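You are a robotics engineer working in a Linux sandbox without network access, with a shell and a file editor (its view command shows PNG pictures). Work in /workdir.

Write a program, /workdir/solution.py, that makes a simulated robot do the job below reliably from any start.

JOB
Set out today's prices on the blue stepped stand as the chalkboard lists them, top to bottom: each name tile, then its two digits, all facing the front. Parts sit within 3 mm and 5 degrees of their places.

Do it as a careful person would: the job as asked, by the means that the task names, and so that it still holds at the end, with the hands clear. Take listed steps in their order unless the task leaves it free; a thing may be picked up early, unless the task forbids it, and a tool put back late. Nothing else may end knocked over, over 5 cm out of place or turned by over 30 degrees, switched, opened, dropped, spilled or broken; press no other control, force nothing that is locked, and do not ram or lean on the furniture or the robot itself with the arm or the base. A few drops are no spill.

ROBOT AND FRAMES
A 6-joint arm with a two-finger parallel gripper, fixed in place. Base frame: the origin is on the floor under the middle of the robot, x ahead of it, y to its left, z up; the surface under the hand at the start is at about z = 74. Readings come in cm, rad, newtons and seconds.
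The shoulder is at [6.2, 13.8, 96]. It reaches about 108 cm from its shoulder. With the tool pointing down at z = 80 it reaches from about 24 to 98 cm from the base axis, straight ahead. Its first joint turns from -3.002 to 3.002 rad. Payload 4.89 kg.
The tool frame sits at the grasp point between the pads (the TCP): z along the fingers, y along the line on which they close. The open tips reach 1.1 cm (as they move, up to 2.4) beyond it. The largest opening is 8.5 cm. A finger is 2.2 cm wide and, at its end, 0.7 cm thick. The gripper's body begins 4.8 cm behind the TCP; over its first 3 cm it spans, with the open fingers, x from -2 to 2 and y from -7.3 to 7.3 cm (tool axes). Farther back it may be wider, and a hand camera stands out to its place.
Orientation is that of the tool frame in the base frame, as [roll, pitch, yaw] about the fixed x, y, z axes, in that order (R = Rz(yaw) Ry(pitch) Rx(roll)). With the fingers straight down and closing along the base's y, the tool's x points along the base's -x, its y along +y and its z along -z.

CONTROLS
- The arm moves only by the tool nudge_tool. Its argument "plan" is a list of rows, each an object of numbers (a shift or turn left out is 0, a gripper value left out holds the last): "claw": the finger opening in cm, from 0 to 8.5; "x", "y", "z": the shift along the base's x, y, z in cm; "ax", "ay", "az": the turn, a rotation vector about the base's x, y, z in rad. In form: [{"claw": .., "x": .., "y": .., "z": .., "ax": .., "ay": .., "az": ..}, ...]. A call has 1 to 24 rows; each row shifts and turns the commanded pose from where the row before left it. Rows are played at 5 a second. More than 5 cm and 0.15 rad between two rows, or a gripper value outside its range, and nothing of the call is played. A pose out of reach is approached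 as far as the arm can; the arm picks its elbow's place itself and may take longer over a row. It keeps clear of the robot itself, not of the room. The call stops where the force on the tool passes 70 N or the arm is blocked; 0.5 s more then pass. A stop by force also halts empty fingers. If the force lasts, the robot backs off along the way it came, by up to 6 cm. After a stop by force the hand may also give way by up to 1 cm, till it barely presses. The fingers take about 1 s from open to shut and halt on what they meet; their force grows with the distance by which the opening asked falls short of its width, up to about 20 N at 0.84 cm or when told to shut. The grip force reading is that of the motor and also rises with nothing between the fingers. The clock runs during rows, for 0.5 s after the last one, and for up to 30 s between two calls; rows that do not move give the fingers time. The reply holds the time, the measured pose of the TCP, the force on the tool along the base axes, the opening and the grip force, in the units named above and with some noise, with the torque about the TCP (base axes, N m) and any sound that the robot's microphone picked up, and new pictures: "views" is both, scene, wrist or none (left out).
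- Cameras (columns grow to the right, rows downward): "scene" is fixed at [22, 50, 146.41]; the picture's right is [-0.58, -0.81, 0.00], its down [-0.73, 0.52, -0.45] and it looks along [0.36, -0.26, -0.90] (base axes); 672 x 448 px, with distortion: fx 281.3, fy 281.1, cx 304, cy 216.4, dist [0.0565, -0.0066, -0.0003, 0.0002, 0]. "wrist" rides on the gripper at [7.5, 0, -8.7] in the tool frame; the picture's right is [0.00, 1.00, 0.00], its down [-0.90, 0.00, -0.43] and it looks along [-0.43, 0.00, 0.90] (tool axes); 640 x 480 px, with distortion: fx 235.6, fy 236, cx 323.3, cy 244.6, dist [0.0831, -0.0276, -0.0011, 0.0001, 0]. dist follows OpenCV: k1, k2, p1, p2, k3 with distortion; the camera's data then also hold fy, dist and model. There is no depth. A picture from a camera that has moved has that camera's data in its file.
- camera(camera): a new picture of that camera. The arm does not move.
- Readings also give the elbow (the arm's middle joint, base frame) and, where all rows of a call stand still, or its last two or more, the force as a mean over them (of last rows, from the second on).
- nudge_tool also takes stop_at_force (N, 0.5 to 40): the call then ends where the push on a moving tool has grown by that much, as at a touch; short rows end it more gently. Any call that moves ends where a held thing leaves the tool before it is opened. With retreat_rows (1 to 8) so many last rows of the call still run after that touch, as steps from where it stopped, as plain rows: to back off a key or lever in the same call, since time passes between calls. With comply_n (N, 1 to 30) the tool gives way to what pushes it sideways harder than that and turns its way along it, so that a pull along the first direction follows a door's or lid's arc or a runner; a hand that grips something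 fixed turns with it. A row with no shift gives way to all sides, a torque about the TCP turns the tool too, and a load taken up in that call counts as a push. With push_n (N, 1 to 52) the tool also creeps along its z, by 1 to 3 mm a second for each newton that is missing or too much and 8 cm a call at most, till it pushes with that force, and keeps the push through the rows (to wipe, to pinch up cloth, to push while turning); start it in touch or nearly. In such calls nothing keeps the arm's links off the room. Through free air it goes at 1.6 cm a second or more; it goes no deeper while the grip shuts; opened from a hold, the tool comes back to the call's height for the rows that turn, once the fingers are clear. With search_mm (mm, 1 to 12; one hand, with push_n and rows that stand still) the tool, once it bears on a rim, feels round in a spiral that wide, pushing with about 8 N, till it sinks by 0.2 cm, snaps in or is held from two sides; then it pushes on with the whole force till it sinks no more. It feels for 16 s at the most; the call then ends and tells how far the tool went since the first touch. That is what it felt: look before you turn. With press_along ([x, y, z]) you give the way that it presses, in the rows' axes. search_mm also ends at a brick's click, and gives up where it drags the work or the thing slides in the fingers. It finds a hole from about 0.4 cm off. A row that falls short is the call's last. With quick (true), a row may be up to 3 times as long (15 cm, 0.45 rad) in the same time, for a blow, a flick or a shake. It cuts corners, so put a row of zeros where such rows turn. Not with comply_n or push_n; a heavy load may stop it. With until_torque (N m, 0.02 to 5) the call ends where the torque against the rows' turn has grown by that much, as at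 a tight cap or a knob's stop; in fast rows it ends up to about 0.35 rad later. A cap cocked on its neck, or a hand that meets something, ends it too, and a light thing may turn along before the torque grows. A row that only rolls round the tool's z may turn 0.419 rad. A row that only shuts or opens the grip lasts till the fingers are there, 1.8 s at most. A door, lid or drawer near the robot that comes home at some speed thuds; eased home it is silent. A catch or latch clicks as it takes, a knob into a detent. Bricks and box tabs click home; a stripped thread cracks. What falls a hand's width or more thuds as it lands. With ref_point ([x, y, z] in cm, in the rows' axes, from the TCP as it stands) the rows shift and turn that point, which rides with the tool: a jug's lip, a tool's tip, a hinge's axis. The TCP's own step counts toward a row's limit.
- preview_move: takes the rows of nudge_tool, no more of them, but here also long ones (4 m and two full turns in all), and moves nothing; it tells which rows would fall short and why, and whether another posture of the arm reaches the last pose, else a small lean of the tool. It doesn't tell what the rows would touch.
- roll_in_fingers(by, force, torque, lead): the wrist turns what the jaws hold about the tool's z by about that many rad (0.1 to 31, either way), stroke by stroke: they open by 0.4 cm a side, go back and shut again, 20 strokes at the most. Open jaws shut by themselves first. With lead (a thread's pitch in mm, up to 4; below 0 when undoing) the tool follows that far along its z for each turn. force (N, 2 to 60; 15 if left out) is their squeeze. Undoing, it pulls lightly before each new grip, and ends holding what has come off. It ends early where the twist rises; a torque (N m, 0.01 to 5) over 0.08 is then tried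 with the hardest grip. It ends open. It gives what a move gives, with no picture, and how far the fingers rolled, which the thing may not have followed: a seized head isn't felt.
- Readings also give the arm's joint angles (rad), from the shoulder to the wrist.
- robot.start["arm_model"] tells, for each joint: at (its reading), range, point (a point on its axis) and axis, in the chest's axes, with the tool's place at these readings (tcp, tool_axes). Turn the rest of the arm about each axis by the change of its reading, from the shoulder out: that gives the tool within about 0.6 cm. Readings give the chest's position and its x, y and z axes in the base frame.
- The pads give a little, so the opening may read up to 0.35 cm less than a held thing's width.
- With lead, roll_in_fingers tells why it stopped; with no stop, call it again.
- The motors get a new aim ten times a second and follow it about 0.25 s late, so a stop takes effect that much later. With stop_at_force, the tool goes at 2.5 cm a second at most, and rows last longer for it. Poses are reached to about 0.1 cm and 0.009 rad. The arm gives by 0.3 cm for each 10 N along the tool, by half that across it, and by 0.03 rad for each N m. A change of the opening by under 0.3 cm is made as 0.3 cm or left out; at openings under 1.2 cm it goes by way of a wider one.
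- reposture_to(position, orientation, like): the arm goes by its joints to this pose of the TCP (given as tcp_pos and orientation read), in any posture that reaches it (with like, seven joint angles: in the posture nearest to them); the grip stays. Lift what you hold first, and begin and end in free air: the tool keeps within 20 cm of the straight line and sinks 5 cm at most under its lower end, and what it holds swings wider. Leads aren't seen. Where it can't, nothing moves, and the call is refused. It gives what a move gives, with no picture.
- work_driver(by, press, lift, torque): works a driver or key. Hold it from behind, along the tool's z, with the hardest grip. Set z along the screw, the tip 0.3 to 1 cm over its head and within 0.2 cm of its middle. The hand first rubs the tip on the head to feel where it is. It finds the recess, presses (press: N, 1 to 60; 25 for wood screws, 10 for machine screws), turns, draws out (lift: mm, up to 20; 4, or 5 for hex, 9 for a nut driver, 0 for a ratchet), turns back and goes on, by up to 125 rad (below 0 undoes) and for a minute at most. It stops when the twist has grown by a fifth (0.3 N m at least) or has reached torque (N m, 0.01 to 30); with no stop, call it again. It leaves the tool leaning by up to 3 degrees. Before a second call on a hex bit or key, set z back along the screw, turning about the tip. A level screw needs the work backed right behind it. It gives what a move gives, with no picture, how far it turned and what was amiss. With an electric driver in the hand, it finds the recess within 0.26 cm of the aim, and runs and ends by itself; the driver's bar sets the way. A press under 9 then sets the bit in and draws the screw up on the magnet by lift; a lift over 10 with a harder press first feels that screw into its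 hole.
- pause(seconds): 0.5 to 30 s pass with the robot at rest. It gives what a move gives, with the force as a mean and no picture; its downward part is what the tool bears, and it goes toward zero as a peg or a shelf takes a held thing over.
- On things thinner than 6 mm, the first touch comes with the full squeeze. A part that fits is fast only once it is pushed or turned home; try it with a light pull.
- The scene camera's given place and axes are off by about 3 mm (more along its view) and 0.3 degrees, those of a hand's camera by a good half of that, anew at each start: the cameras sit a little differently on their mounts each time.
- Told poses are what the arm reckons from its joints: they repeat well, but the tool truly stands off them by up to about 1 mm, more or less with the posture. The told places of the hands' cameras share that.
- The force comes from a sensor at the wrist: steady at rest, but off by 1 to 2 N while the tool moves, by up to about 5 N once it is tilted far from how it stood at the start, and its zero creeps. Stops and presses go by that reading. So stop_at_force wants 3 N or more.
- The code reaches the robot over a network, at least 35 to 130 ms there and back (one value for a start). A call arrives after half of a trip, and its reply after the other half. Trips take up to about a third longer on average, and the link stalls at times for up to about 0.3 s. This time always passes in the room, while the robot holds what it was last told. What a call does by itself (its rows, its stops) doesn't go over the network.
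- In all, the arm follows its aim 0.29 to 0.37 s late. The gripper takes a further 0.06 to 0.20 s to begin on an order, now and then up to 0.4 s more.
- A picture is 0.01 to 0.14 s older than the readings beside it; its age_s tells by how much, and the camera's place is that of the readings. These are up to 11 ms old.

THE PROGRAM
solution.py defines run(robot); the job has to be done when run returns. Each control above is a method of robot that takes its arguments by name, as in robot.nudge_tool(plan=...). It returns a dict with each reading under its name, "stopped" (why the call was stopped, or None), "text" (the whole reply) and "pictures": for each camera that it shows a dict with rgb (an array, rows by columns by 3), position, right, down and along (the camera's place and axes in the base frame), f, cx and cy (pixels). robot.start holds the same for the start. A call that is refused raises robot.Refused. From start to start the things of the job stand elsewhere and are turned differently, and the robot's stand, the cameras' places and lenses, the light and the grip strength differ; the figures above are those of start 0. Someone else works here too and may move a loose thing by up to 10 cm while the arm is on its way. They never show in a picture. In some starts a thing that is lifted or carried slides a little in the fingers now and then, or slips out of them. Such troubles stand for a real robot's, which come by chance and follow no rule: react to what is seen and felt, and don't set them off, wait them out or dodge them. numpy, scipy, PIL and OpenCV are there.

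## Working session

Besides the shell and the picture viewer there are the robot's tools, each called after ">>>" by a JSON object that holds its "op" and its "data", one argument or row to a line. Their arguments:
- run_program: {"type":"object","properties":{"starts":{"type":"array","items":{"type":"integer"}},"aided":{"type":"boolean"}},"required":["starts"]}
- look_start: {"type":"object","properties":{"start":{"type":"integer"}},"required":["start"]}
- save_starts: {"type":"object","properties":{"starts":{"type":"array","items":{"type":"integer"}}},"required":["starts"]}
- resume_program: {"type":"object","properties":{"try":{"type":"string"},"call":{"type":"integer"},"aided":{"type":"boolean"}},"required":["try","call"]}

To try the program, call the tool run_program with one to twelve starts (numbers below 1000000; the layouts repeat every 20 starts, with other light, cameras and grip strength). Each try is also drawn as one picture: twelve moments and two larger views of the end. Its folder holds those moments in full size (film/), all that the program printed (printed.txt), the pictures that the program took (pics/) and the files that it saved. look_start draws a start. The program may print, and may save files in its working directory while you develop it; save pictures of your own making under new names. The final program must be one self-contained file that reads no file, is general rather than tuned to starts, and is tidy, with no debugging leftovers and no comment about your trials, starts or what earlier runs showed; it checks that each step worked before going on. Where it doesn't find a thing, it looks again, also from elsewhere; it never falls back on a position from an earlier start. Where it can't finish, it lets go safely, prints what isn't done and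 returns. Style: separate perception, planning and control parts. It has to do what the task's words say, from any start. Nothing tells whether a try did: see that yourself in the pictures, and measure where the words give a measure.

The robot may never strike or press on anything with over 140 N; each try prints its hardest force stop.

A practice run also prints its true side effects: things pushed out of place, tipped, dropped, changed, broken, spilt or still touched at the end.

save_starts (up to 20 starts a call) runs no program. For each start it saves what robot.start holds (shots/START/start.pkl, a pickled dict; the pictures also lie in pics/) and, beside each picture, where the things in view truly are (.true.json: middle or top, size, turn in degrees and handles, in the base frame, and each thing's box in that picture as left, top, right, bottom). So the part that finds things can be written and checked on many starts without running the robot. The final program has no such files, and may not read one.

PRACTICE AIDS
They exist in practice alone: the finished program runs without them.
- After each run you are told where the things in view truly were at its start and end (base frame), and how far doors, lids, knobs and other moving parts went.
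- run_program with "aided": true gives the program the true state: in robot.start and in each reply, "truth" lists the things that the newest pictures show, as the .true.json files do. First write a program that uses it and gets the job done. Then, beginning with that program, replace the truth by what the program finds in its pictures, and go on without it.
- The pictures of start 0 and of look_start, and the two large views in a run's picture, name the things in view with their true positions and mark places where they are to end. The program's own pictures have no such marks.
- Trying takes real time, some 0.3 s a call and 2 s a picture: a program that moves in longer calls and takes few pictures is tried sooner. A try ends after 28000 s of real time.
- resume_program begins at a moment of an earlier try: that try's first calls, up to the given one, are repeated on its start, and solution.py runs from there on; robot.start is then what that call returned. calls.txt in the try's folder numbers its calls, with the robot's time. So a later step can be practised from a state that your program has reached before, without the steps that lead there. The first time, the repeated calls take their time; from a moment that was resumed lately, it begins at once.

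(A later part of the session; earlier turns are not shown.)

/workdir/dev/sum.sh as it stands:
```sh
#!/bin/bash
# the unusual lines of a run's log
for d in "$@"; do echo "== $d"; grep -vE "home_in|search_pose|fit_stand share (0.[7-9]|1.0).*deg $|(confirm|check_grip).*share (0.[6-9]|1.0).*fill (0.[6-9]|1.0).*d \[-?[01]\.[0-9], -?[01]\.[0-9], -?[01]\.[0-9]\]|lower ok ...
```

>>> {"op": "run_program", "data": {
  "starts": [1,2,3,5,11,13]
}}

```text
start 1: the program ran to its end; ended at 507 s after 302 calls; force stops 0; side effects: none; picture: runs/011_start1/film.png
truly, at the start (base frame, cm): lime name tile middle [57.9, 22.3, 77.4], turned -82.0 degrees; orange name tile middle [59.7, 9.5, 77.4], turned -82.0 degrees; tomato name tile middle [64.8, 23.3, 77.4], turned -82.0 degrees; onion name tile middle [66.6, 10.4, 77.4], turned -82.0 degrees; cassava name tile middle [73.6, 11.4, 77.4], turned -82.0 degrees; number five tile middle [51.0, -31.3, 77.4], turned -111.0 degrees; number three tile middle [48.7, -37.5, 77.4], turned -111.0 degrees; number zero tile middle [46.4, -43.6, 77.4], turned -111.0 degrees; number eight tile middle [44.1, -49.8, 77.4], turned -111.0 degrees; number two tile middle [57.6, -33.8, 77.4], turned -111.0 degrees; number five tile middle [55.3, -39.9, 77.4], turned -111.0 degrees; number seven tile middle [52.9, -46.1, 77.4], turned -111.0 degrees; number eight tile middle [50.6, -52.3, 77.4], turned -111.0 degrees; number four tile middle [61.8, -42.4, 77.4], turned -111.0 degrees; number five tile middle [59.5, -48.6, 77.4], turned -111.0 degrees; number tile rack middle [54.1, -43.0, 74.8], turned -111.0 degrees
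truly, at the end (base frame, cm): lime name tile middle [63.8, -8.9, 82.8], turned -90.0 degrees; orange name tile middle [55.1, -8.9, 78.4], turned -90.0 degrees; tomato name tile middle [72.6, -8.8, 87.2], turned -90.0 degrees; onion name tile middle [59.4, -8.9, 80.6], turned -90.0 degrees; cassava name tile middle [68.2, -8.9, 85.0], turned -90.0 degrees; number five tile middle [59.4, -17.1, 80.6], turned -90.0 degrees; number three tile middle [55.0, -17.1, 78.4], turned -90.0 degrees; number zero tile middle [63.8, -21.6, 82.8], turned -90.0 degrees; number eight tile middle [72.7, -17.0, 87.2], turned -90.0 degrees; number two tile middle [68.2, -21.6, 85.0], turned -90.0 degrees; number five tile middle [55.0, -21.6, 78.4], turned -90.0 degrees; number seven tile middle [63.8, -17.1, 82.8], turned -90.0 degrees; number eight tile middle [59.5, -21.6, 80.6], turned -90.0 degrees; number four tile middle [68.2, -17.0, 85.0], turned -90.0 degrees; number five tile middle [72.6, -21.6, 87.2], turned -90.0 degrees; number tile rack middle [54.1, -43.0, 74.8], turned -111.0 degrees
The prices are set out.
END clock 506.9 calls 303

start 2: the program ran to its end; ended at 766 s after 450 calls; force stops 0; side effects: none; picture: runs/011_start2/film.png
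truly, at the start (base frame, cm): lime name tile middle [33.4, 59.9, 77.4], turned -36.0 degrees; orange name tile middle [44.0, 52.4, 77.4], turned -36.0 degrees; tomato name tile middle [37.5, 65.6, 77.4], turned -36.0 degrees; onion name tile middle [48.1, 58.1, 77.4], turned -36.0 degrees; cassava name tile middle [52.1, 63.7, 77.4], turned -36.0 degrees; number five tile middle [60.9, 9.1, 77.4], turned -23.0 degrees; number three tile middle [66.9, 6.6, 77.4], turned -23.0 degrees; number zero tile middle [73.0, 4.0, 77.4], turned -23.0 degrees; number eight tile middle [79.1, 1.4, 77.4], turned -23.0 degrees; number two tile middle [63.6, 15.6, 77.4], turned -23.0 degrees; number five tile middle [69.7, 13.0, 77.4], turned -23.0 degrees; number seven tile middle [75.7, 10.4, 77.4], turned -23.0 degrees; number eight tile middle [81.8, 7.8, 77.4], turned -23.0 degrees; number four tile middle [72.4, 19.4, 77.4], turned -23.0 degrees; number five tile middle [78.5, 16.8, 77.4], turned -23.0 degrees; cabbage name tile middle [41.6, 71.3, 77.4], turned -36.0 degrees
truly, at the end (base frame, cm): lime name tile middle [30.4, 57.1, 75.6], turned -36.0 degrees; orange name tile middle [48.7, 36.2, 78.4], turned -45.0 degrees; tomato name tile middle [61.1, 48.6, 87.2], turned -45.0 degrees; onion name tile middle [51.8, 39.3, 80.6], turned -45.0 degrees; cassava name tile middle [58.0, 45.5, 85.0], turned -45.0 degrees; number five tile middle [57.6, 33.5, 80.6], turned -45.0 degrees; number three tile middle [54.4, 30.4, 78.4], turned -45.0 degrees; number zero tile middle [64.0, 33.4, 82.8], turned -45.0 degrees; number eight tile middle [60.8, 30.3, 80.6], turned -45.0 degrees; number two tile middle [67.0, 36.5, 85.0], turned -45.0 degrees; number five tile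 middle [70.2, 39.6, 87.2], turned -45.0 degrees; number seven tile middle [60.7, 36.7, 82.8], turned -45.0 degrees; number eight tile middle [66.9, 42.8, 87.2], turned -45.0 degrees; number four tile middle [63.8, 39.7, 85.0], turned -45.0 degrees; number five tile middle [57.7, 27.1, 78.4], turned -45.0 degrees; cabbage name tile middle [41.6, 71.3, 77.4], turned -36.0 degrees
Not done: the name of line 3 is not in its slot
END clock 765.9 calls 451

start 3: the program ran to its end; ended at 625 s after 371 calls; force stops 0; side effects: none; picture: runs/011_start3/film.png
truly, at the start (base frame, cm): lime name tile middle [30.1, 51.7, 77.4], turned -47.0 degrees; orange name tile middle [39.0, 42.2, 77.4], turned -47.0 degrees; tomato name tile middle [35.3, 56.5, 77.4], turned -47.0 degrees; onion name tile middle [44.1, 46.9, 77.4], turned -47.0 degrees; cassava name tile middle [49.2, 51.7, 77.4], turned -47.0 degrees; number five tile middle [70.3, 12.9, 77.4], turned -77.0 degrees; number three tile middle [71.8, 6.5, 77.4], turned -77.0 degrees; number zero tile middle [73.4, 0.0, 77.4], turned -77.0 degrees; number eight tile middle [74.9, -6.4, 77.4], turned -77.0 degrees; number two tile middle [77.1, 14.5, 77.4], turned -77.0 degrees; number five tile middle [78.7, 8.1, 77.4], turned -77.0 degrees; number seven tile middle [80.2, 1.7, 77.4], turned -77.0 degrees; number eight tile middle [81.7, -4.8, 77.4], turned -77.0 degrees; number four tile middle [85.5, 9.7, 77.4], turned -77.0 degrees; number five tile middle [87.0, 3.3, 77.4], turned -77.0 degrees
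truly, at the end (base frame, cm): lime name tile middle [58.4, 38.9, 82.8], turned -45.0 degrees; orange name tile middle [52.2, 32.7, 78.4], turned -45.0 degrees; tomato name tile middle [64.7, 45.1, 87.2], turned -45.0 degrees; onion name tile middle [55.3, 35.8, 80.6], turned -45.0 degrees; cassava name tile middle [61.5, 41.9, 85.0], turned -45.0 degrees; number five tile middle [61.1, 30.0, 80.6], turned -45.0 degrees; number three tile middle [58.0, 26.8, 78.4], turned -45.0 degrees; number zero tile middle [67.4, 29.9, 82.8], turned -45.0 degrees; number eight tile middle [70.4, 39.3, 87.2], turned -45.0 degrees; number two tile middle [70.5, 33.0, 85.0], turned -45.0 degrees; number five tile middle [61.3, 23.6, 78.4], turned -45.0 degrees; number seven tile middle [64.2, 33.1, 82.8], turned -45.0 degrees; number eight tile middle [64.3, 26.7, 80.6], turned -45.0 degrees; number four tile middle [67.3, 36.2, 85.0], turned -45.0 degrees; number five tile middle [73.6, 36.1, 87.2], turned -45.0 degrees
The prices are set out.
END clock 625.2 calls 372

start 5: the program ran to its end; ended at 538 s after 316 calls; force stops 0; side effects: none; picture: runs/011_start5/film.png
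truly, at the start (base frame, cm): lime name tile middle [45.0, 10.2, 77.4], turned -76.0 degrees; orange name tile middle [48.2, -2.4, 77.4], turned -76.0 degrees; tomato name tile middle [51.8, 12.0, 77.4], turned -76.0 degrees; onion name tile middle [55.0, -0.6, 77.4], turned -76.0 degrees; cassava name tile middle [61.8, 1.1, 77.4], turned -76.0 degrees; number five tile middle [51.7, -42.9, 77.4], turned -97.0 degrees; number three tile middle [50.9, -49.5, 77.4], turned -97.0 degrees; number zero tile middle [50.0, -56.0, 77.4], turned -97.0 degrees; number eight tile middle [49.2, -62.6, 77.4], turned -97.0 degrees; number two tile middle [58.7, -43.8, 77.4], turned -97.0 degrees; number five tile middle [57.8, -50.3, 77.4], turned -97.0 degrees; number seven tile middle [57.0, -56.9, 77.4], turned -97.0 degrees; number eight tile middle [56.2, -63.4, 77.4], turned -97.0 degrees; number four tile middle [64.8, -51.2, 77.4], turned -97.0 degrees; number five tile middle [63.9, -57.8, 77.4], turned -97.0 degrees; number tile rack middle [57.4, -53.6, 74.8], turned -97.0 degrees
truly, at the end (base frame, cm): lime name tile middle [63.8, -13.8, 82.8], turned -90.0 degrees; orange name tile middle [55.1, -13.9, 78.4], turned -90.0 degrees; tomato name tile middle [72.6, -13.9, 87.2], turned -90.0 degrees; onion name tile middle [59.4, -13.9, 80.6], turned -90.0 degrees; cassava name tile middle [68.2, -13.9, 85.0], turned -90.0 degrees; number five tile middle [59.4, -22.1, 80.6], turned -90.0 degrees; number three tile middle [55.0, -22.1, 78.4], turned -90.0 degrees; number zero tile middle [63.8, -26.7, 82.8], turned -90.0 degrees; number eight tile middle [59.3, -26.7, 80.6], turned -90.0 degrees; number two tile middle [68.2, -26.7, 85.0], turned -90.0 degrees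; number five tile middle [55.0, -26.6, 78.4], turned -90.0 degrees; number seven tile middle [63.8, -22.0, 82.8], turned -90.0 degrees; number eight tile middle [72.6, -22.0, 87.2], turned -90.0 degrees; number four tile middle [68.2, -22.0, 85.0], turned -90.0 degrees; number five tile middle [72.6, -26.6, 87.2], turned -90.0 degrees; number tile rack middle [57.4, -53.6, 74.8], turned -97.0 degrees
The prices are set out.
END clock 538.0 calls 317

start 11: the program ran to its end; ended at 642 s after 374 calls; force stops 0; side effects: none; picture: runs/011_start11/film.png
truly, at the start (base frame, cm): lime name tile middle [31.0, 52.6, 77.4], turned -57.0 degrees; orange name tile middle [38.0, 41.6, 77.4], turned -57.0 degrees; tomato name tile middle [36.9, 56.4, 77.4], turned -57.0 degrees; onion name tile middle [43.9, 45.4, 77.4], turned -57.0 degrees; cassava name tile middle [49.8, 49.2, 77.4], turned -57.0 degrees; number five tile middle [77.6, 21.1, 77.4], turned -72.0 degrees; number three tile middle [79.6, 14.8, 77.4], turned -72.0 degrees; number zero tile middle [81.7, 8.6, 77.4], turned -72.0 degrees; number eight tile middle [83.7, 2.3, 77.4], turned -72.0 degrees; number two tile middle [84.2, 23.3, 77.4], turned -72.0 degrees; number five tile middle [86.3, 17.0, 77.4], turned -72.0 degrees; number seven tile middle [88.3, 10.8, 77.4], turned -72.0 degrees; number eight tile middle [90.4, 4.5, 77.4], turned -72.0 degrees; number four tile middle [92.9, 19.2, 77.4], turned -72.0 degrees; number five tile middle [95.0, 12.9, 77.4], turned -72.0 degrees
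truly, at the end (base frame, cm): lime name tile middle [61.9, 42.4, 82.8], turned -45.0 degrees; orange name tile middle [55.7, 36.3, 78.4], turned -45.0 degrees; tomato name tile middle [68.2, 48.7, 87.2], turned -45.0 degrees; onion name tile middle [41.7, 44.4, 76.1], turned -57.0 degrees; cassava name tile middle [65.0, 45.6, 85.0], turned -45.0 degrees; number five tile middle [64.6, 33.5, 80.6], turned -45.0 degrees; number three tile middle [61.6, 30.4, 78.4], turned -45.0 degrees; number zero tile middle [71.0, 33.4, 82.8], turned -45.0 degrees; number eight tile middle [73.9, 42.9, 87.2], turned -45.0 degrees; number two tile middle [74.1, 36.5, 85.0], turned -45.0 degrees; number five tile middle [64.8, 27.1, 78.4], turned -45.0 degrees; number seven tile middle [67.7, 36.6, 82.8], turned -45.0 degrees; number eight tile middle [67.9, 30.3, 80.6], turned -45.0 degrees; number four tile middle [70.8, 39.8, 85.0], turned -45.0 degrees; number five tile middle [77.2, 39.6, 87.2], turned -45.0 degrees
Not done: the name of line 4 is not in its slot
END clock 641.5 calls 375

start 13: the program ran to its end; ended at 705 s after 421 calls; force stops 0; side effects: none; picture: runs/011_start13/film.png
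truly, at the start (base frame, cm): lime name tile middle [46.1, 17.3, 77.4], turned -90.0 degrees; orange name tile middle [46.1, 4.3, 77.4], turned -90.0 degrees; tomato name tile middle [53.1, 17.2, 77.4], turned -90.0 degrees; onion name tile middle [53.1, 4.2, 77.4], turned -90.0 degrees; cassava name tile middle [60.1, 4.2, 77.4], turned -90.0 degrees; number five tile middle [53.3, -44.5, 77.4], turned -73.0 degrees; number three tile middle [55.3, -50.8, 77.4], turned -73.0 degrees; number zero tile middle [57.3, -57.1, 77.4], turned -73.0 degrees; number eight tile middle [59.2, -63.4, 77.4], turned -73.0 degrees; number two tile middle [60.0, -42.4, 77.4], turned -73.0 degrees; number five tile middle [62.0, -48.7, 77.4], turned -73.0 degrees; number seven tile middle [64.0, -55.0, 77.4], turned -73.0 degrees; number eight tile middle [65.9, -61.3, 77.4], turned -73.0 degrees; number four tile middle [68.7, -46.6, 77.4], turned -73.0 degrees; number five tile middle [70.6, -52.9, 77.4], turned -73.0 degrees; number one tile middle [66.7, -40.3, 77.4], turned -73.0 degrees
truly, at the end (base frame, cm): lime name tile middle [63.8, -13.8, 82.8], turned -90.0 degrees; orange name tile middle [55.0, -13.9, 78.4], turned -90.0 degrees; tomato name tile middle [72.6, -13.8, 87.2], turned -90.0 degrees; onion name tile middle [59.4, -13.8, 80.6], turned -90.0 degrees; cassava name tile middle [68.2, -13.8, 85.0], turned -90.0 degrees; number five tile middle [59.4, -22.0, 80.6], turned -90.0 degrees; number three tile middle [54.9, -22.0, 78.4], turned -90.0 degrees; number zero tile middle [63.8, -26.7, 82.8], turned -90.0 degrees; number eight tile middle [72.6, -22.0, 87.2], turned -89.0 degrees; number two tile middle [68.2, -26.7, 85.0], turned -90.0 degrees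; number five tile middle [72.6, -26.7, 87.2], turned -90.0 degrees; number seven tile middle [63.8, -22.0, 82.8], turned -89.0 degrees; number eight tile middle [59.4, -26.7, 80.6], turned -90.0 degrees; number four tile middle [68.2, -22.0, 85.0], turned -90.0 degrees; number five tile middle [54.9, -26.7, 78.4], turned -90.0 degrees; number one tile middle [66.7, -40.3, 77.4], turned -73.0 degrees
The prices are set out.
END clock 705.3 calls 422
```

```bash
cd /workdir && N=70 dev/sum.sh runs/011_start2 runs/011_start11
```

```text
== runs/011_start2
  [6] fit_board share 0.81 n215 fill 1.00 (89.80,37.38,89.82,y-41.2,U) 
  [12] fit_stand share 0.96 n1636 fill 1.00 d [-0.0, 0.2, 0.0]mm [0.0, 0.0, 0.0]deg (48.61,36.22,77.00,y-45.0,U) mount [0.118, -0.023, -0.127, 0.0, -0.001, 0.001] 
  [16] fit_board share 0.88 n465 fill 1.00 (89.63,37.33,89.88,y-41.0,U) 
  [22] fit_rack name 3 views share 0.83 n1144 fill 1.00 (42.72,61.85,74.00,y-35.7,U) d [-0.4, -3.3, 0.0]mm [0.0, 0.0, 0.8]deg 0.7s
  [28] fit_rack digit 3 views share 0.83 n1642 fill 1.00 (72.70,11.70,74.00,y-23.0,U) d [-0.7, 5.3, 0.0]mm [0.0, 0.0, -0.3]deg 1.2s
  [28] linear_sum_assignment costs [0.54, 0.24, 0.27, 0.22, 0.26] cols [3, 4, 0, 5, 1] next [0.78, 0.59, 0.75, 0.86, 0.8] 
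  [28] linear_sum_assignment costs [0.06, 0.17, 0.28, 0.12, 0.08, 0.08, 0.04, 0.1, 0.16, 0.17] cols [3, 8, 0, 9, 7, 6, 5, 1, 10, 4] next [0.65, 0.19, 0.8, 0.61, 0.73, 0.63, 1.3, 0.85, 0.17, 
  [63] track_tile try_to_set/check_grip d16(4, 1) share 0.60 n25 fill 0.99 d [-2.0, -0.3, -0.9]mm [0.1, 4.4, 0.1]deg 
  [79] track_tile try_to_set/check_grip d10(4, 2) share 0.60 n25 fill 1.00 d [-2.2, -0.2, -0.9]mm [0.1, 4.6, -0.0]deg 
    [90] STOP bring/set_down/try_to_set/go 156.2 stopped in row 9: the held thing left the tool; the commanded pose is  [41.57, 37.25, 88.51] [-0.1, 0.0, 0.3] 0.0
  [93] stray_places [(1.15, [31.0, 41.0, 75.0]), (1.15, [37.0, 40.0, 75.0])] 
  [99] solve_tile n5(3, 0) 3 views share 0.76 n200 fill 0.98 (34.41,40.65,74.73,y163.2,up[-0.01, 1.0, 0.03]) gap -0.10 1.2s
  [99] orient_tile (34.41,40.65,74.70,y163.3,up[-0.0, 1.0, 0.0]) False [0.0, 0.0, 0.0, 0.0] 
  [99] next_move MOVE n5(3, 0) t=173.0 from (34.41,40.65,74.70,y163.3,up[-0.0, 1.0, 0.0]) known False w5.6 o7.4 side -0.7 tilt 45 to (28.81,36.21,79.00,y-20.0,up[1.0, 0.0, 0.0]) 
  [110] track_tile try_to_set/check_grip n5(3, 0) share 0.17 n14 fill 0.47 BAD d [-31.7, -12.7, 0.1]mm [-0.2, -0.1, -93.9]deg 
  [116] track_tile try_to_set/check_grip n5(3, 0) share 0.06 n2 fill -0.55 BAD d [-26.6, 11.7, 0.4]mm [0.0, -0.2, 74.3]deg 
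  [119] orient_tile (28.77,36.27,79.00,y-20.0,up[1.0, 0.0, 0.0]) False [0.0, 0.0, 0.0, 0.0] 
  [122] orient_tile (28.77,36.27,79.00,y160.0,up[-1.0, 0.0, -0.0]) True [0.37, 0.98, 0.0, 0.0] 
  [122] next_move MOVE n5(3, 0) t=220.1 from (28.77,36.27,79.00,y160.0,up[-1.0, 0.0, -0.0]) known True w1.4 o3.2 side -0.8 tilt 53 to (28.81,36.21,76.80,y-40.0,U) 1.8s
  [131] track_tile try_to_set/check_grip n5(3, 0) share 0.97 n68 fill 1.00 d [0.8, 0.4, -2.2]mm [-0.0, 2.0, -0.1]deg 
  [138] track_tile release/confirm n5(3, 0) share 0.69 n53 fill 0.50 d [-1.5, -0.4, 0.0]mm [0.0, 0.0, -0.1]deg 
  [138] next_move MOVE n5(3, 0) t=251.5 from (28.68,36.27,76.80,y-40.1,U) known True w1.4 o3.4 side 1.0 tilt 0 to None 
  [150] track_tile try_to_set/check_grip n5(3, 0) share 0.84 n65 fill 0.98 d [0.6, -0.1, -6.5]mm [0.1, -0.4, -0.1]deg 
    [204] STOP bring/take 353.6 stopped in row 4: the held thing left the tool; the commanded pose is  [33.41, 59.99, 88.53] [-0.5, 0.0, -0.2] 0.0
  [211] fit_rack name 3 views share 0.15 n135 fill 1.00 BAD (39.90,61.93,74.00,y-18.4,U) d [2.0, 5.8, 0.0]mm [0.0, 0.0, -0.3]deg 0.6s
  [213] stray_places [(1.13, [32.0, 54.0, 75.0]), (1.13, [27.0, 58.0, 75.0])] 
  [219] solve_tile n0(2, 0) 3 views share 0.90 n199 fill 1.00 (30.40,57.16,75.53,y144.4,up[0.01, 0.94, 0.33]) gap -0.10 1.3s
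  [219] orient_tile (30.40,57.16,75.53,y144.4,up[0.01, 0.94, 0.33]) False [0.0, 0.0, 0.0, 0.0] 
  [219] next_move MOVE n0(2, 0) t=380.0 from (30.40,57.16,75.53,y144.4,up[0.01, 0.94, 0.33]) known False NONE 
  [233] lower FAILED d [0.2, -0.7, -12.9]mm [-0.1, 0.1, -0.1]deg F [-0.5, -0.3, -0.4] 
  [240] track_tile try_to_set/check_grip d13(2, 1) share 0.79 n33 fill 1.00 d [-2.2, -0.2, -2.1]mm [0.1, 1.7, -0.0]deg 
  [277] track_tile try_to_set/check_grip n4(1, 0) share 0.53 n35 fill 0.99 d [-0.5, 0.1, 0.4]mm [-0.2, -0.4, -0.0]deg 
  [296] track_tile try_to_set/check_grip d6(1, 1) share 0.62 n26 fill 1.00 d [-2.4, -0.4, -1.8]mm [0.0, 4.2, -0.1]deg 
  [331] track_tile try_to_set/check_grip n3(0, 0) share 0.75 n58 fill 0.72 d [0.5, -0.5, -5.4]mm [0.0, -0.5, -0.1]deg 
    [351] STOP bring/set_down/try_to_set/go 578.9 stopped in row 6: the held thing left the tool; the commanded pose is  [54.13, 20.49, 88.57] [-0.5, 0.1, -0.4] 0.0
  [354] stray_places [(1.18, [62.0, 12.0, 76.0])] 
  [360] solve_tile d9(0, 1) 3 views share 0.88 n190 fill 0.99 (61.79,12.51,77.45,y147.0,U) gap 0.04 1.1s
  [360] orient_tile (61.79,12.51,77.45,y-33.0,U) True [0.0, 0.02, 0.95, 0.34] 
  [360] next_move MOVE d9(0, 1) t=596.4 from (61.79,12.51,77.45,y-33.0,U) known True w1.4 o3.4 side 1.0 tilt 0 to None 
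  [394] track_tile try_to_set/check_grip d14(0, 2) share 0.52 n22 fill 1.00 d [-2.5, 0.0, -1.5]mm [0.1, 4.5, -0.0]deg 
  [401] shows_print n0(2, 0) 0.00 False 
  [411] stray_places [(1.19, [33.0, 55.0, 75.0]), (1.19, [28.0, 59.0, 75.0])] 
  [417] solve_tile n0(2, 0) 3 views share 0.90 n208 fill 1.00 (30.39,57.14,75.58,y144.2,up[-0.01, 0.94, 0.33]) gap -0.05 1.1s
  [417] orient_tile (30.39,57.14,75.58,y144.2,up[-0.01, 0.94, 0.33]) False [0.0, 0.0, 0.0, 0.0] 
  [417] next_move MOVE n0(2, 0) t=692.5 from (30.39,57.14,75.58,y144.2,up[-0.01, 0.94, 0.33]) known False NONE 
  [421] shows_print n0(2, 0) 0.00 False 
  [431] stray_places [(1.19, [33.0, 55.0, 75.0]), (1.19, [28.0, 59.0, 75.0])] 
  [437] solve_tile n0(2, 0) 3 views share 0.87 n201 fill 1.00 (30.39,57.15,75.56,y-35.9,up[0.01, 0.94, -0.33]) gap -0.09 1.2s
  [437] orient_tile (30.39,57.15,75.56,y144.1,up[-0.01, 0.94, 0.33]) False [0.0, 0.0, 0.0, 0.0] 
  [437] next_move MOVE n0(2, 0) t=734.5 from (30.39,57.15,75.56,y144.1,up[-0.01, 0.94, 0.33]) known False NONE 
  [441] shows_print n0(2, 0) 0.00 False 
Not done: the name of line 3 is not in its slot
END clock 765.9 calls 451
== runs/011_start11
  [6] fit_board share 0.86 n201 fill 1.00 (106.28,32.59,89.70,y-43.9,U) 
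  [12] fit_stand share 0.94 n1600 fill 1.00 d [0.2, 0.5, 0.0]mm [0.0, 0.0, 0.0]deg (55.65,36.22,77.00,y-45.0,U) mount [0.054, 0.038, -0.186, -0.0, 0.0, 0.002] 
  [16] fit_board share 0.93 n457 fill 1.00 (105.97,32.54,89.83,y-43.8,U) 
  [22] fit_rack name 3 views share 0.76 n1046 fill 1.00 (40.33,50.85,74.00,y-57.4,U) d [-2.2, -1.4, 0.0]mm [0.0, 0.0, 0.4]deg 0.7s
  [28] fit_rack digit 3 views share 0.83 n1639 fill 1.00 (87.26,13.91,74.00,y-71.9,U) d [0.3, 7.8, 0.0]mm [0.0, 0.0, -0.3]deg 1.2s
  [28] linear_sum_assignment costs [0.28, 0.24, 0.26, 0.24, 0.25] cols [3, 4, 0, 5, 1] next [0.76, 0.6, 0.74, 0.86, 0.82] 
  [28] linear_sum_assignment costs [0.1, 0.23, 0.26, 0.3, 0.06, 0.17, 0.09, 0.26, 0.22, 0.27] cols [3, 4, 0, 10, 7, 6, 5, 1, 9, 8] next [0.69, 0.29, 0.94, 0.66, 0.68, 0.67, 1.02, 0.82, 0.28,
  [87] track_tile try_to_set/check_grip n5(3, 0) share 0.81 n62 fill 0.84 d [0.7, -0.6, 2.2]mm [0.1, -0.5, -0.1]deg 
  [90] lower FAILED d [-0.3, 0.3, -12.8]mm [0.0, 0.0, 0.3]deg F [0.3, 0.1, -0.1] 
    [96] STOP /set_down/try_to_set/lower/feel_for_slot 186.8 stopped in row 4: it sank and bears again, or is held from two sides;  [65.07, 45.75, 88.16] [-0.9, 0.0, 1.3] 1.41
  [96] feel_for_slot stopped in row 4: it sank and bears again, or is held from two sides; the commanded pose is now the measured one 
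  [149] track_tile try_to_set/check_grip n0(2, 0) share 0.78 n60 fill 0.98 d [0.8, -0.2, 2.2]mm [0.0, -0.5, -0.1]deg 
  [154] lower FAILED d [-0.6, 0.0, -15.0]mm [0.3, 0.0, 0.0]deg F [0.6, -0.1, 0.7] 
  [174] track_tile try_to_set/check_grip d13(2, 1) share 0.89 n49 fill 1.00 d [0.5, -0.7, -3.6]mm [-0.7, -0.4, -0.3]deg 
  [176] lower FAILED d [0.6, 0.1, -13.2]mm [-0.4, -0.1, -0.1]deg F [1.5, -0.7, -0.2] 
    [217] STOP bring/set_down/try_to_set/go 369.1 stopped in row 1: the held thing left the tool; the commanded pose is  [43.83, 45.47, 88.55] [0.5, 0.3, -0.1] 0.0
  [224] fit_rack name 3 views share 0.59 n403 fill 1.00 (40.33,50.88,74.00,y-57.4,U) d [-2.0, 3.0, 0.0]mm [0.0, 0.0, 2.2]deg 
  [224] track_tile find_again/confirm n4(1, 0) share 0.28 n73 fill 0.80 BAD d [-4.7, -27.5, 0.0]mm [0.0, 0.0, 0.4]deg 
  [226] stray_places [(1.15, [43.0, 41.0, 76.0]), (1.16, [39.0, 47.0, 76.0])] 
  [232] solve_tile n4(1, 0) 3 views share 0.78 n151 fill 0.97 (41.56,44.34,76.15,y122.7,up[-0.01, -0.95, -0.3]) gap -0.01 1.1s
  [232] orient_tile (41.56,44.34,76.15,y122.7,up[-0.01, 0.95, 0.3]) False [0.0, 0.19, 0.0, 0.0] 
  [232] next_move MOVE n4(1, 0) t=394.5 from (41.56,44.34,76.15,y122.7,up[-0.01, 0.95, 0.3]) known False NONE 
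  [318] track_tile try_to_set/check_grip d10(0, 2) share 0.69 n29 fill 0.99 d [-2.0, -0.4, -0.5]mm [0.1, 5.0, 0.1]deg 
  [325] shows_print n4(1, 0) 0.00 False 
  [335] stray_places [(1.18, [43.0, 41.0, 76.0]), (1.18, [40.0, 47.0, 76.0])] 
  [341] solve_tile n4(1, 0) 3 views share 0.78 n177 fill 0.99 (41.65,44.38,76.09,y-57.5,up[0.03, 0.95, -0.32]) gap -0.24 0.9s
  [341] orient_tile (41.65,44.38,76.09,y122.5,up[-0.03, 0.95, 0.32]) False [0.0, 0.0, 0.0, 0.0] 
  [341] next_move MOVE n4(1, 0) t=573.4 from (41.65,44.38,76.09,y122.5,up[-0.03, 0.95, 0.32]) known False NONE 
  [345] shows_print n4(1, 0) 0.00 False 
  [355] stray_places [(1.18, [43.0, 41.0, 76.0]), (1.18, [40.0, 47.0, 76.0])] 
  [361] solve_tile n4(1, 0) 3 views share 0.82 n188 fill 0.99 (41.68,44.37,76.04,y122.0,up[-0.04, 0.95, 0.3]) gap -0.31 1.1s
  [361] orient_tile (41.68,44.37,76.04,y122.0,up[-0.04, 0.95, 0.3]) False [0.0, 0.0, 0.0, 0.0] 
  [361] next_move MOVE n4(1, 0) t=613.0 from (41.68,44.37,76.04,y122.0,up[-0.04, 0.95, 0.3]) known False NONE 
  [365] shows_print n4(1, 0) 0.00 False 
Not done: the name of line 4 is not in its slot
END clock 641.5 calls 375
```

```bash
cd /workdir && N=45 W=170 dev/sum.sh runs/011_start3 runs/011_start13 runs/011_start1 runs/011_start5 | grep -vE "fit_board|linear_sum|fit_rack .*share 0.[789]|share 0.[5-9].*fill (1.00|0.9.) d \[-2"; cat dev/lib.py | head -80
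```

```text
== runs/011_start3
  [12] fit_stand share 0.96 n1634 fill 1.00 d [1.3, 1.8, 0.0]mm [0.0, 0.0, 0.0]deg (52.22,32.63,77.00,y-45.0,U) mount [-0.105, 0.138, 0.06, -0.005, 0.002, 0.002] 
  [39] track_tile try_to_set/check_grip n1(4, 0) share 0.82 n63 fill 0.99 d [-0.3, -0.1, -4.3]mm [0.1, -1.1, 0.0]deg 
    [56] STOP bring/set_down/try_to_set/go 106.6 stopped in row 11: the held thing left the tool; the commanded pose is [57.04, 25.87, 90.25] [-0.3, 0.0, -0.4] 0.0
  [59] stray_places [(1.01, [60.0, 14.0, 75.0]), (1.12, [63.0, 16.0, 75.0])] 
  [65] solve_tile d15(4, 1) 3 views share 0.96 n165 fill 1.00 (62.50,14.64,74.75,y129.8,up[-0.04, 1.0, 0.02]) gap -0.07 1.3s
  [65] orient_tile (62.50,14.64,74.70,y129.8,up[-0.0, -1.0, -0.0]) True [0.0, 0.0, 0.43, 0.94] 
  [65] next_move MOVE d15(4, 1) t=124.0 from (62.50,14.64,74.70,y129.8,up[-0.0, -1.0, -0.0]) known True w3.6 o5.4 side -0.0 tilt 45 to (57.17,7.88,76.80,y-80.0,U) 0.7s
  [81] track_tile try_to_set/check_grip d15(4, 1) share 0.36 n10 fill 1.00 BAD d [0.4, 5.3, -0.9]mm [11.1, 0.1, 0.2]deg 
  [84] track_tile release/confirm d15(4, 1) share 0.58 n32 fill 0.82 d [-0.3, -0.9, 0.0]mm [0.0, 0.0, 0.5]deg 
  [84] next_move MOVE d15(4, 1) t=159.2 from (57.08,7.90,76.80,y-79.5,U) known True w1.4 o3.4 side 1.0 tilt 0 to None 
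  [116] track_tile try_to_set/check_grip d14(4, 2) share 0.75 n41 fill -0.12 BAD d [-0.7, -0.1, 0.6]mm [0.1, -1.4, -0.1]deg 
  [118] track_tile try_to_set/check_grip d14(4, 2) share 0.75 n41 fill -0.41 BAD d [-0.7, 0.0, 0.0]mm [0.0, -1.5, 0.1]deg 
    [136] STOP bring/take 246.4 stopped in row 4: the held thing left the tool; the commanded pose is  [49.14, 51.59, 88.37] [-0.8, 0.2, -0.9] 0.0
  [143] track_tile find_again/confirm n5(3, 0) share 0.93 n203 fill 0.56 d [0.8, -0.2, 0.0]mm [0.0, 0.0, 0.8]deg 
  [186] track_tile try_to_set/check_grip d7(3, 2) share 0.67 n37 fill -0.00 BAD d [-0.6, -0.1, 1.1]mm [0.3, -1.4, 0.1]deg 
  [188] track_tile try_to_set/check_grip d7(3, 2) share 0.71 n39 fill 0.85 d [-0.3, -0.2, 2.4]mm [0.1, -1.1, 0.0]deg 
  [219] track_tile try_to_set/check_grip d13(2, 1) share 0.69 n38 fill 0.99 d [-0.0, -0.4, -4.1]mm [-0.1, -1.2, 0.1]deg 
  [235] track_tile try_to_set/check_grip d12(2, 2) share 0.51 n28 fill 0.97 d [1.6, -0.1, -1.3]mm [0.3, -0.8, -0.1]deg 
  [242] track_tile try_to_set/check_grip d12(2, 2) share 0.59 n26 fill 0.99 d [-1.1, -0.2, -0.9]mm [0.0, 5.6, -0.0]deg 
  [310] track_tile try_to_set/check_grip n3(0, 0) share 0.77 n59 fill 0.59 d [-0.1, -0.1, 1.3]mm [0.2, -0.7, -0.0]deg 
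  [331] lower FAILED d [0.4, -0.3, -12.8]mm [-0.2, -0.3, -0.2]deg F [-0.8, 0.7, -0.7] 
  [349] track_tile try_to_set/check_grip d10(0, 2) share 0.69 n38 fill -0.20 BAD d [-0.7, -0.3, -0.4]mm [0.1, -1.3, 0.2]deg 
The prices are set out.
END clock 625.2 calls 372
== runs/011_start13
  [12] fit_stand share 0.98 n1657 fill 1.00 d [-0.3, 0.2, 0.0]mm [0.0, 0.0, 0.0]deg (55.02,-13.77,77.00,y-90.0,U) mount [0.181, 0.072, 0.212, 0.0, -0.001, 0.001] 
  [44] track_tile try_to_set/check_grip n1(4, 0) share 0.59 n39 fill 0.99 d [0.2, -0.2, 0.6]mm [0.3, 0.3, -0.1]deg 
  [62] track_tile try_to_set/check_grip d15(4, 1) share 0.61 n27 fill 0.99 d [3.0, 0.1, 4.8]mm [-0.1, 10.0, -0.1]deg 
  [65] track_tile try_to_set/check_grip d15(4, 1) share 0.78 n43 fill 1.00 d [-1.8, -0.2, -5.2]mm [-0.2, -10.0, 0.1]deg 
  [71] track_tile try_to_set/check_grip d15(4, 1) share 0.57 n25 fill 1.00 d [2.5, -0.6, 4.8]mm [0.2, 9.9, -0.1]deg 
  [74] track_tile try_to_set/check_grip d15(4, 1) share 0.58 n32 fill 0.99 d [0.8, 0.1, -0.7]mm [-0.0, -5.3, -0.2]deg 
    [77] STOP /set_down/try_to_set/lower/feel_for_slot 136.8 stopped in row 4: it sank and bears again, or is held from two sides;  [72.68, -21.65, 90.57] [-0.1, 0.5, 0.5
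  [77] feel_for_slot stopped in row 4: it sank and bears again, or is held from two sides; the commanded pose is now the measured one 
  [78] lower FAILED d [2.3, -0.1, -5.7]mm [0.0, -0.0, 0.3]deg F [0.0, 0.9, 0.5] 
  [81] track_tile try_to_set/check_grip d15(4, 1) share 0.55 n30 fill 0.99 d [-0.4, 0.0, -0.5]mm [0.1, 0.5, -0.1]deg 
    [86] STOP /set_down/try_to_set/lower/feel_for_slot 155.2 stopped in row 4: it sank and bears again, or is held from two sides;  [72.73, -21.77, 90.53] [0.4, 1.1, 0.2]
  [86] feel_for_slot stopped in row 4: it sank and bears again, or is held from two sides; the commanded pose is now the measured one 
  [87] lower FAILED d [3.3, -0.6, -4.9]mm [-0.2, -0.8, -0.1]deg F [0.3, 1.3, 1.1] 
  [88] parking_spot (41.02,-19.78,76.80,y-100.0,U) 
  [93] lower FAILED d [-0.0, -0.4, -7.1]mm [0.2, 0.0, -0.1]deg F [0.4, 1.1, 0.9] 
  [100] lower FAILED d [0.3, -0.3, -6.5]mm [-0.4, -0.0, 0.1]deg F [-0.3, 0.5, 1.8] 
  [108] lower FAILED d [0.3, -0.3, -6.4]mm [0.1, -0.3, 0.1]deg F [-0.4, 1.0, 1.0] 
  [114] lower FAILED d [-0.1, -0.6, -6.0]mm [-0.2, 0.3, 0.0]deg F [-0.6, 1.0, 0.8] 
    [118] STOP bring/set_down/abandon 204.1 stopped in row 19: the force on the tool changed by as much as was ask [40.98, -19.73, 80.4] [-0.3, 0.0, 0.9] 1.41
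  [122] stray_places [(1.25, [42.0, -19.0, 75.0])] 
  [128] solve_tile d15(4, 1) 3 views share 0.87 n158 fill 1.00 (40.94,-19.77,76.84,y79.8,up[0.01, -0.01, 1.0]) gap 0.02 1.2s
  [128] orient_tile (40.94,-19.77,76.80,y-100.2,U) True [0.0, 0.0, 0.95, 0.26] 
  [128] next_move MOVE d15(4, 1) t=223.4 from (40.94,-19.77,76.80,y-100.2,U) known True w1.4 o3.4 side 1.0 tilt 0 to None 
  [167] track_tile release/confirm d10(4, 2) share 0.52 n23 fill 0.99 d [-0.3, -0.7, 0.0]mm [0.0, 0.0, -0.1]deg 
  [230] track_tile try_to_set/check_grip n0(2, 0) share 0.87 n67 fill 0.98 d [-0.2, -0.3, 2.3]mm [-0.0, -0.7, -0.0]deg 
  [251] track_tile try_to_set/check_grip d13(2, 1) share 0.78 n43 fill 0.99 d [0.6, -0.0, -2.9]mm [-0.0, -0.8, -0.1]deg 
  [252] lower FAILED d [0.1, 0.6, -20.0]mm [0.0, -0.2, 0.3]deg F [-0.4, 0.9, 0.8] 
  [255] stray_places [(1.2, [64.0, -23.0, 83.0])] 
  [261] solve_tile d13(2, 1) 3 views share 0.75 n100 fill 0.86 (63.82,-21.95,82.96,y90.3,up[-0.02, -0.03, 1.0]) gap -1.29 1.2s
  [261] orient_tile (63.82,-21.95,82.96,y-89.6,U) True [0.0, 0.0, 0.92, 0.45] 
  [277] lower FAILED d [1.0, 0.1, -14.2]mm [0.1, 0.1, 0.2]deg F [-0.1, -0.7, 0.6] 
  [286] feel_for_slot chest axes: [[1.0, 0.0, 0.0001], [0.0, 1.0, 0.0], [-0.0001, 0.0, 1.0]] 
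  [357] track_tile try_to_set/check_grip n3(0, 0) share 0.58 n45 fill 0.86 d [-0.2, -0.4, -0.3]mm [0.2, -0.5, 0.0]deg 
  [398] track_tile try_to_set/check_grip d14(0, 2) share 0.67 n37 fill 1.00 d [-0.3, -0.3, -6.8]mm [0.1, 4.9, 0.1]deg 
The prices are set out.
END clock 705.3 calls 422
== runs/011_start1
  [12] fit_stand share 0.93 n1580 fill 1.00 d [1.8, 0.1, 0.0]mm [0.0, 0.0, 0.1]deg (55.01,-8.78,77.00,y-89.9,U) mount [-0.124, 0.103, -0.113, 0.0, 0.002, 0.001] 
  [242] fit_stand share 0.66 n41 fill 1.00 d [0.4, 0.2, -0.2]mm [0.0, 0.0, 0.1]deg 
  [246] track_tile try_to_set/check_grip n3(0, 0) share 0.53 n34 fill 0.82 d [-1.1, -0.4, -2.0]mm [0.1, 2.7, -0.0]deg 
The prices are set out.
END clock 506.9 calls 303
== runs/011_start5
  [12] fit_stand share 0.96 n1629 fill 1.00 d [0.4, -0.1, 0.0]mm [0.0, 0.0, -0.1]deg (54.99,-13.84,77.00,y-90.1,U) mount [-0.141, -0.019, -0.048, 0.001, 0.001, -0.001] 
  [172] track_tile take/confirm d12(2, 2) share 0.87 n48 fill 0.55 d [-0.1, -0.1, 0.0]mm [0.0, 0.0, 0.3]deg 
  [200] lower FAILED d [0.1, 0.2, -13.4]mm [0.1, 0.0, -0.2]deg F [-1.0, 0.0, -0.1] 
  [208] track_tile try_to_set/check_grip n4(1, 0) share 0.58 n37 fill 0.97 d [-0.7, -0.0, -0.8]mm [-0.0, 0.7, -0.0]deg 
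  [257] track_tile try_to_set/check_grip n3(0, 0) share 0.68 n52 fill 0.41 d [0.3, -0.2, -0.0]mm [0.2, 0.3, -0.1]deg 
The prices are set out.
END clock 538.0 calls 317
import glob,pickle,json,time,sys,os
_src=''.join(open(f).read() for f in sorted(glob.glob('/workdir/src/*.py')))
open('/workdir/dev/built.py','w').write(_src)
sys.path.insert(0,'/workdir/dev')
from built import *
import built
def views_of(r,mount=None):
    V={}
    for k,p in r['pictures'].items():
        V[k]=View(p,[carry(tool_pose(r),c) for c in hand_parts(r['width'])],mount) if k=='wrist' else View(p)
    return V
def start(i): return pickle.load(open(f'/workdir/shots/{i}/start.pkl','rb'))
def save(f,im):
    im=np.clip(im,0,255).astype(np.uint8); cv2.imwrite(f,im[...,::-1] if im.ndim==3 else im)
def mont(ims,cols):
    h=max(i.shape[0] for i in ims);w=max(i.shape[1] for i in ims)
    ims=[np.dstack([i]*3) if i.ndim==2 else i for i in ims]
    ims=[np.pad(i,((0,h-i.shape[0]+2),(0,w-i.shape[1]+2),(0,0))) for i in ims]
    while len(ims)%cols: ims.append(np.zeros_like(ims[0]))
    return np.vstack([np.hstack(ims[i:i+cols]) for i in range(0,len(ims),cols)])
def dots(im,px,col,r=1):
    for p in px.reshape(-1,2): cv2.circle(im,(int(round(p[0])),int(round(p[1]))),r,col,-1)
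def ps(p): return None if p is None else f'({p[0,3]:.2f},{p[1,3]:.2f},{p[2,3]:.2f},{np.degrees(yaw_of(p)):.1f})'
np.set_printoptions(precision=3,suppress=True,linewidth=170)
def load_log(run):
    run=run if run.startswith('/') else '/workdir/runs/'+run
    L=pickle.load(open(run+'/log.pkl','rb'))
    files={c:sorted(glob.glob(f'{run}/pics/*_{c}.png')) for c in ('wrist','scene')}
    k={'wrist':0,'scene':0}
    for r in L:
        for c,p in r['pictures'].items():
            while True:
                f=files[c][k[c]];k[c]+=1
                if np.allclose(json.load(open(f[:-4]+'.json'))['position'],p['position'],atol=.02): break
            p['file']=f
    return L
def pics(L,pat=''):
    import re
    return [r for r in L if 'wrist' in r['pictures'] and re.search(pat,r['tag'])]
def wv(r,mount=None,cam='wrist',palm=False):
    p=dict(r['pictures'][cam]);p['rgb']=cv2.imread(p['file'])[...,::-1]
    return View(p,[carry(tool_pose(r),c) for c in hand_parts(r['width'])[:1 if palm else 99]],mount) if cam=='wrist' else View(p)
def label(im,t):
    im=np.ascontiguousarray(np.clip(im,0,255).astype(np.uint8));cv2.putText(im,t,(4,16),0,.55,(255,255,0),2);return im
RUNS=['006_start0','006_start11']+[f'008_start{i}' for i in range(1,7)]
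def stand_of(run): return pickle.load(open(f'/workdir/dev/stand_{run}.pkl','rb'))
def tpose(t): return upright(*t['centre'],np.radians(t['yaw']))
def truth0(L):
    """first sighting of each tile in its rack"""
    T=[]
    for r in pics(L,'start|survey|stand|board|rack'):
        for t in r['truth']:
            if 'tile' in t['name'] and 'rack' not in t['name'] and not any(np.allclose(t['centre'],k['centre'],atol=.5) for k in T): T.append(t)
    return T
def rack_of(T,kind):
    T=[t for t in T if ('name' in t['name'])==(kind=='name')]
    c=np.mean([t['centre'] for t in T],0);y=np.radians(T[0]['yaw'])
    P=np.array([t['centre'] for t in T])-c
    loc=P@turn('z',y);ideal=np.c_[np.round(loc[:,0]/3.3)*3.3,np.round(loc[:,1]/7)*7]
    y+=np.arctan2((ideal[:,0]*loc[:,1]-ideal[:,1]*loc[:,0]).sum(),(ideal*loc[:,:2]).sum())
    return upright(c[0],c[1],74,y)
def kind_of(t): return 'name' if 'name' in t['name'] else 'digit'
def true_world(run):
    L=load_log(run);p,m=stand_of(run);T=truth0(L)
    w=World(stand=p,racks={k:rack_of(T,k) for k in('name','digit')})
    w.tiles=[Tile(kind_of(t),carry(np.linalg.inv(w.racks[kind_of(t)]),t['centre']),None,tpose(t)) for t in T]
    V=[wv(r,m) for r in pics(L,'survey|stand|rack')]
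    for t,q in zip(w.tiles,T): t.name=q['name'];t.paint=paint_colours(V[6:],t,w)
    w.backdrop=backdrop_colours(V,w)
    return L,w,m
def draw_box(im,v,pose,half,col=(0,255,255),k=1,off=(0,0)):
    px=(v.project(carry(pose,BOX_CORNERS*half))+.5-off)*k-.5
    for a,b in BOX_EDGES: cv2.line(im,tuple(np.round(px[a]*16).astype(int).tolist()),tuple(np.round(px[b]*16).astype(int).tolist()),col,1,cv2.LINE_AA,4)
def crop(v,place,r=70,k=2,im=None):
    c=np.round(v.project(place)).astype(int)-r
    im=v.image if im is None else im
    if im.ndim==2: im=np.dstack([im]*3)
    out=cv2.warpAffine(np.clip(im,0,255).astype(np.uint8),np.array([[1.,0,-c[0]],[0,1,-c[1]]]),(2*r,2*r))
    return cv2.resize(out,None,fx=k,fy=k,interpolation=cv2.INTER_CUBIC),c
NAMES=['tomato','eight','five','cassava','four','two','lime','seven','zero','onion','five','eight','orange','three','five']
```

```bash
cd /workdir/dev && tail -22 lib.py; cat t22.py | head -60; python -c "import mujoco" ; python -c "import pybullet"
```

```text
    out=cv2.warpAffine(np.clip(im,0,255).astype(np.uint8),np.array([[1.,0,-c[0]],[0,1,-c[1]]]),(2*r,2*r))
    return cv2.resize(out,None,fx=k,fy=k,interpolation=cv2.INTER_CUBIC),c
NAMES=['tomato','eight','five','cassava','four','two','lime','seven','zero','onion','five','eight','orange','three','five']
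def sync(w,r,last={}):
    """bring the model's upright tiles to the truth of this reply"""
    T=[t for t in r['truth'] if 'tile' in t['name'] and 'rack' not in t['name']]
    free=[]
    for q in T:
        same=[t for t in w.tiles if t.name==q['name'] and t.pose is not None and np.linalg.norm(t.pose[:3,3]-q['centre'])<.6]
        if not same: free.append(q)
    return free
def world_at(run,L,i):
    """the program's world as it was at call i of a run of the real program"""
    run=run if run.startswith('/') else '/workdir/runs/'+run
    W=pickle.load(open(run+'/world.pkl','rb'));s=L[i]['world']
    w=World(s['stand'],s['board'],s['racks'],[Tile(**t) for t in W['tiles']],W['backdrop'])
    for t,(p,k) in zip(w.tiles,s['tiles']): t.pose,t.up_known=p,k
    return w,s
def shots(L,pat,lo=0,hi=10**9):
    import re
    return [i for i,r in enumerate(L) if 'wrist' in r['pictures'] and re.search(pat,r['tag']) and lo<=i<=hi]
def inkim(a): return np.where(np.isnan(a)[...,None],(80,0,80),np.nan_to_num(a)[...,None]*255*np.ones(3))
from t20 import *
import collections
C=collections.Counter()
for i in range(20):
    w,P=world_of(i);rnd=np.random.default_rng(i);out=[]
    for trial in range(6):
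        t=w.tiles[[1,10][trial%2]];home=t.pose;goal=seated_pose(w.stand,3,0 if t.kind=='name' else 1)
        while True:
            r=rnd.integers(1,6);p=resting_pose(t,RESTS[r],carry(w.stand,(rnd.uniform(-25,40),rnd.uniform(-18,8),0)),rnd.uniform(-3.14,3.14))
            if t.box(p).gaps(w.things(t)).min()>.2: break
        t.pose=p;seq=[r];t0=time.time()
        for k in range(6):
            t.slot=(3,0 if t.kind=='name' else 1);m=P.next_move(t)
            if m is None: seq.append('X');seq.append(carry(np.linalg.inv(w.stand),t.pose[:3,3]).round().tolist());seq.append(round(t.box().gaps(w.things(t)).min(),1));break
            if m.spot is None: seq.append('D');break
            g=t.pose@m.grip
            if P.route(P.kinematics.rest_tool,shifted(g,(0,0,-HOVER)),hand_boxes(m.opening)) is None: seq.append('r1')
            s=P.lifted(g,g[2,3]+8.2);t.pose=None
            if P.route(s,raised(m.spot@m.grip,OVER),hand_boxes(m.width)+t.box(np.linalg.inv(m.grip))) is None: seq.append('r2')
            t.pose=m.spot;seq.append(f"{int(np.argmax([r[2]@t.pose[2,:3] for r in RESTS]))}({np.degrees(tilt_of(g)):.0f},{np.degrees(tilt_of(m.spot@m.grip)):.0f})")
        out.append(t.kind[0]+':'+' '.join(map(str,seq))+f' {time.time()-t0:.1f}s');t.pose=home
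    print(i,' | '.join(out))Traceback (most recent call last):
  File "<string>", line 1, in <module>
    import pybullet
ModuleNotFoundError: No module named 'pybullet'
```

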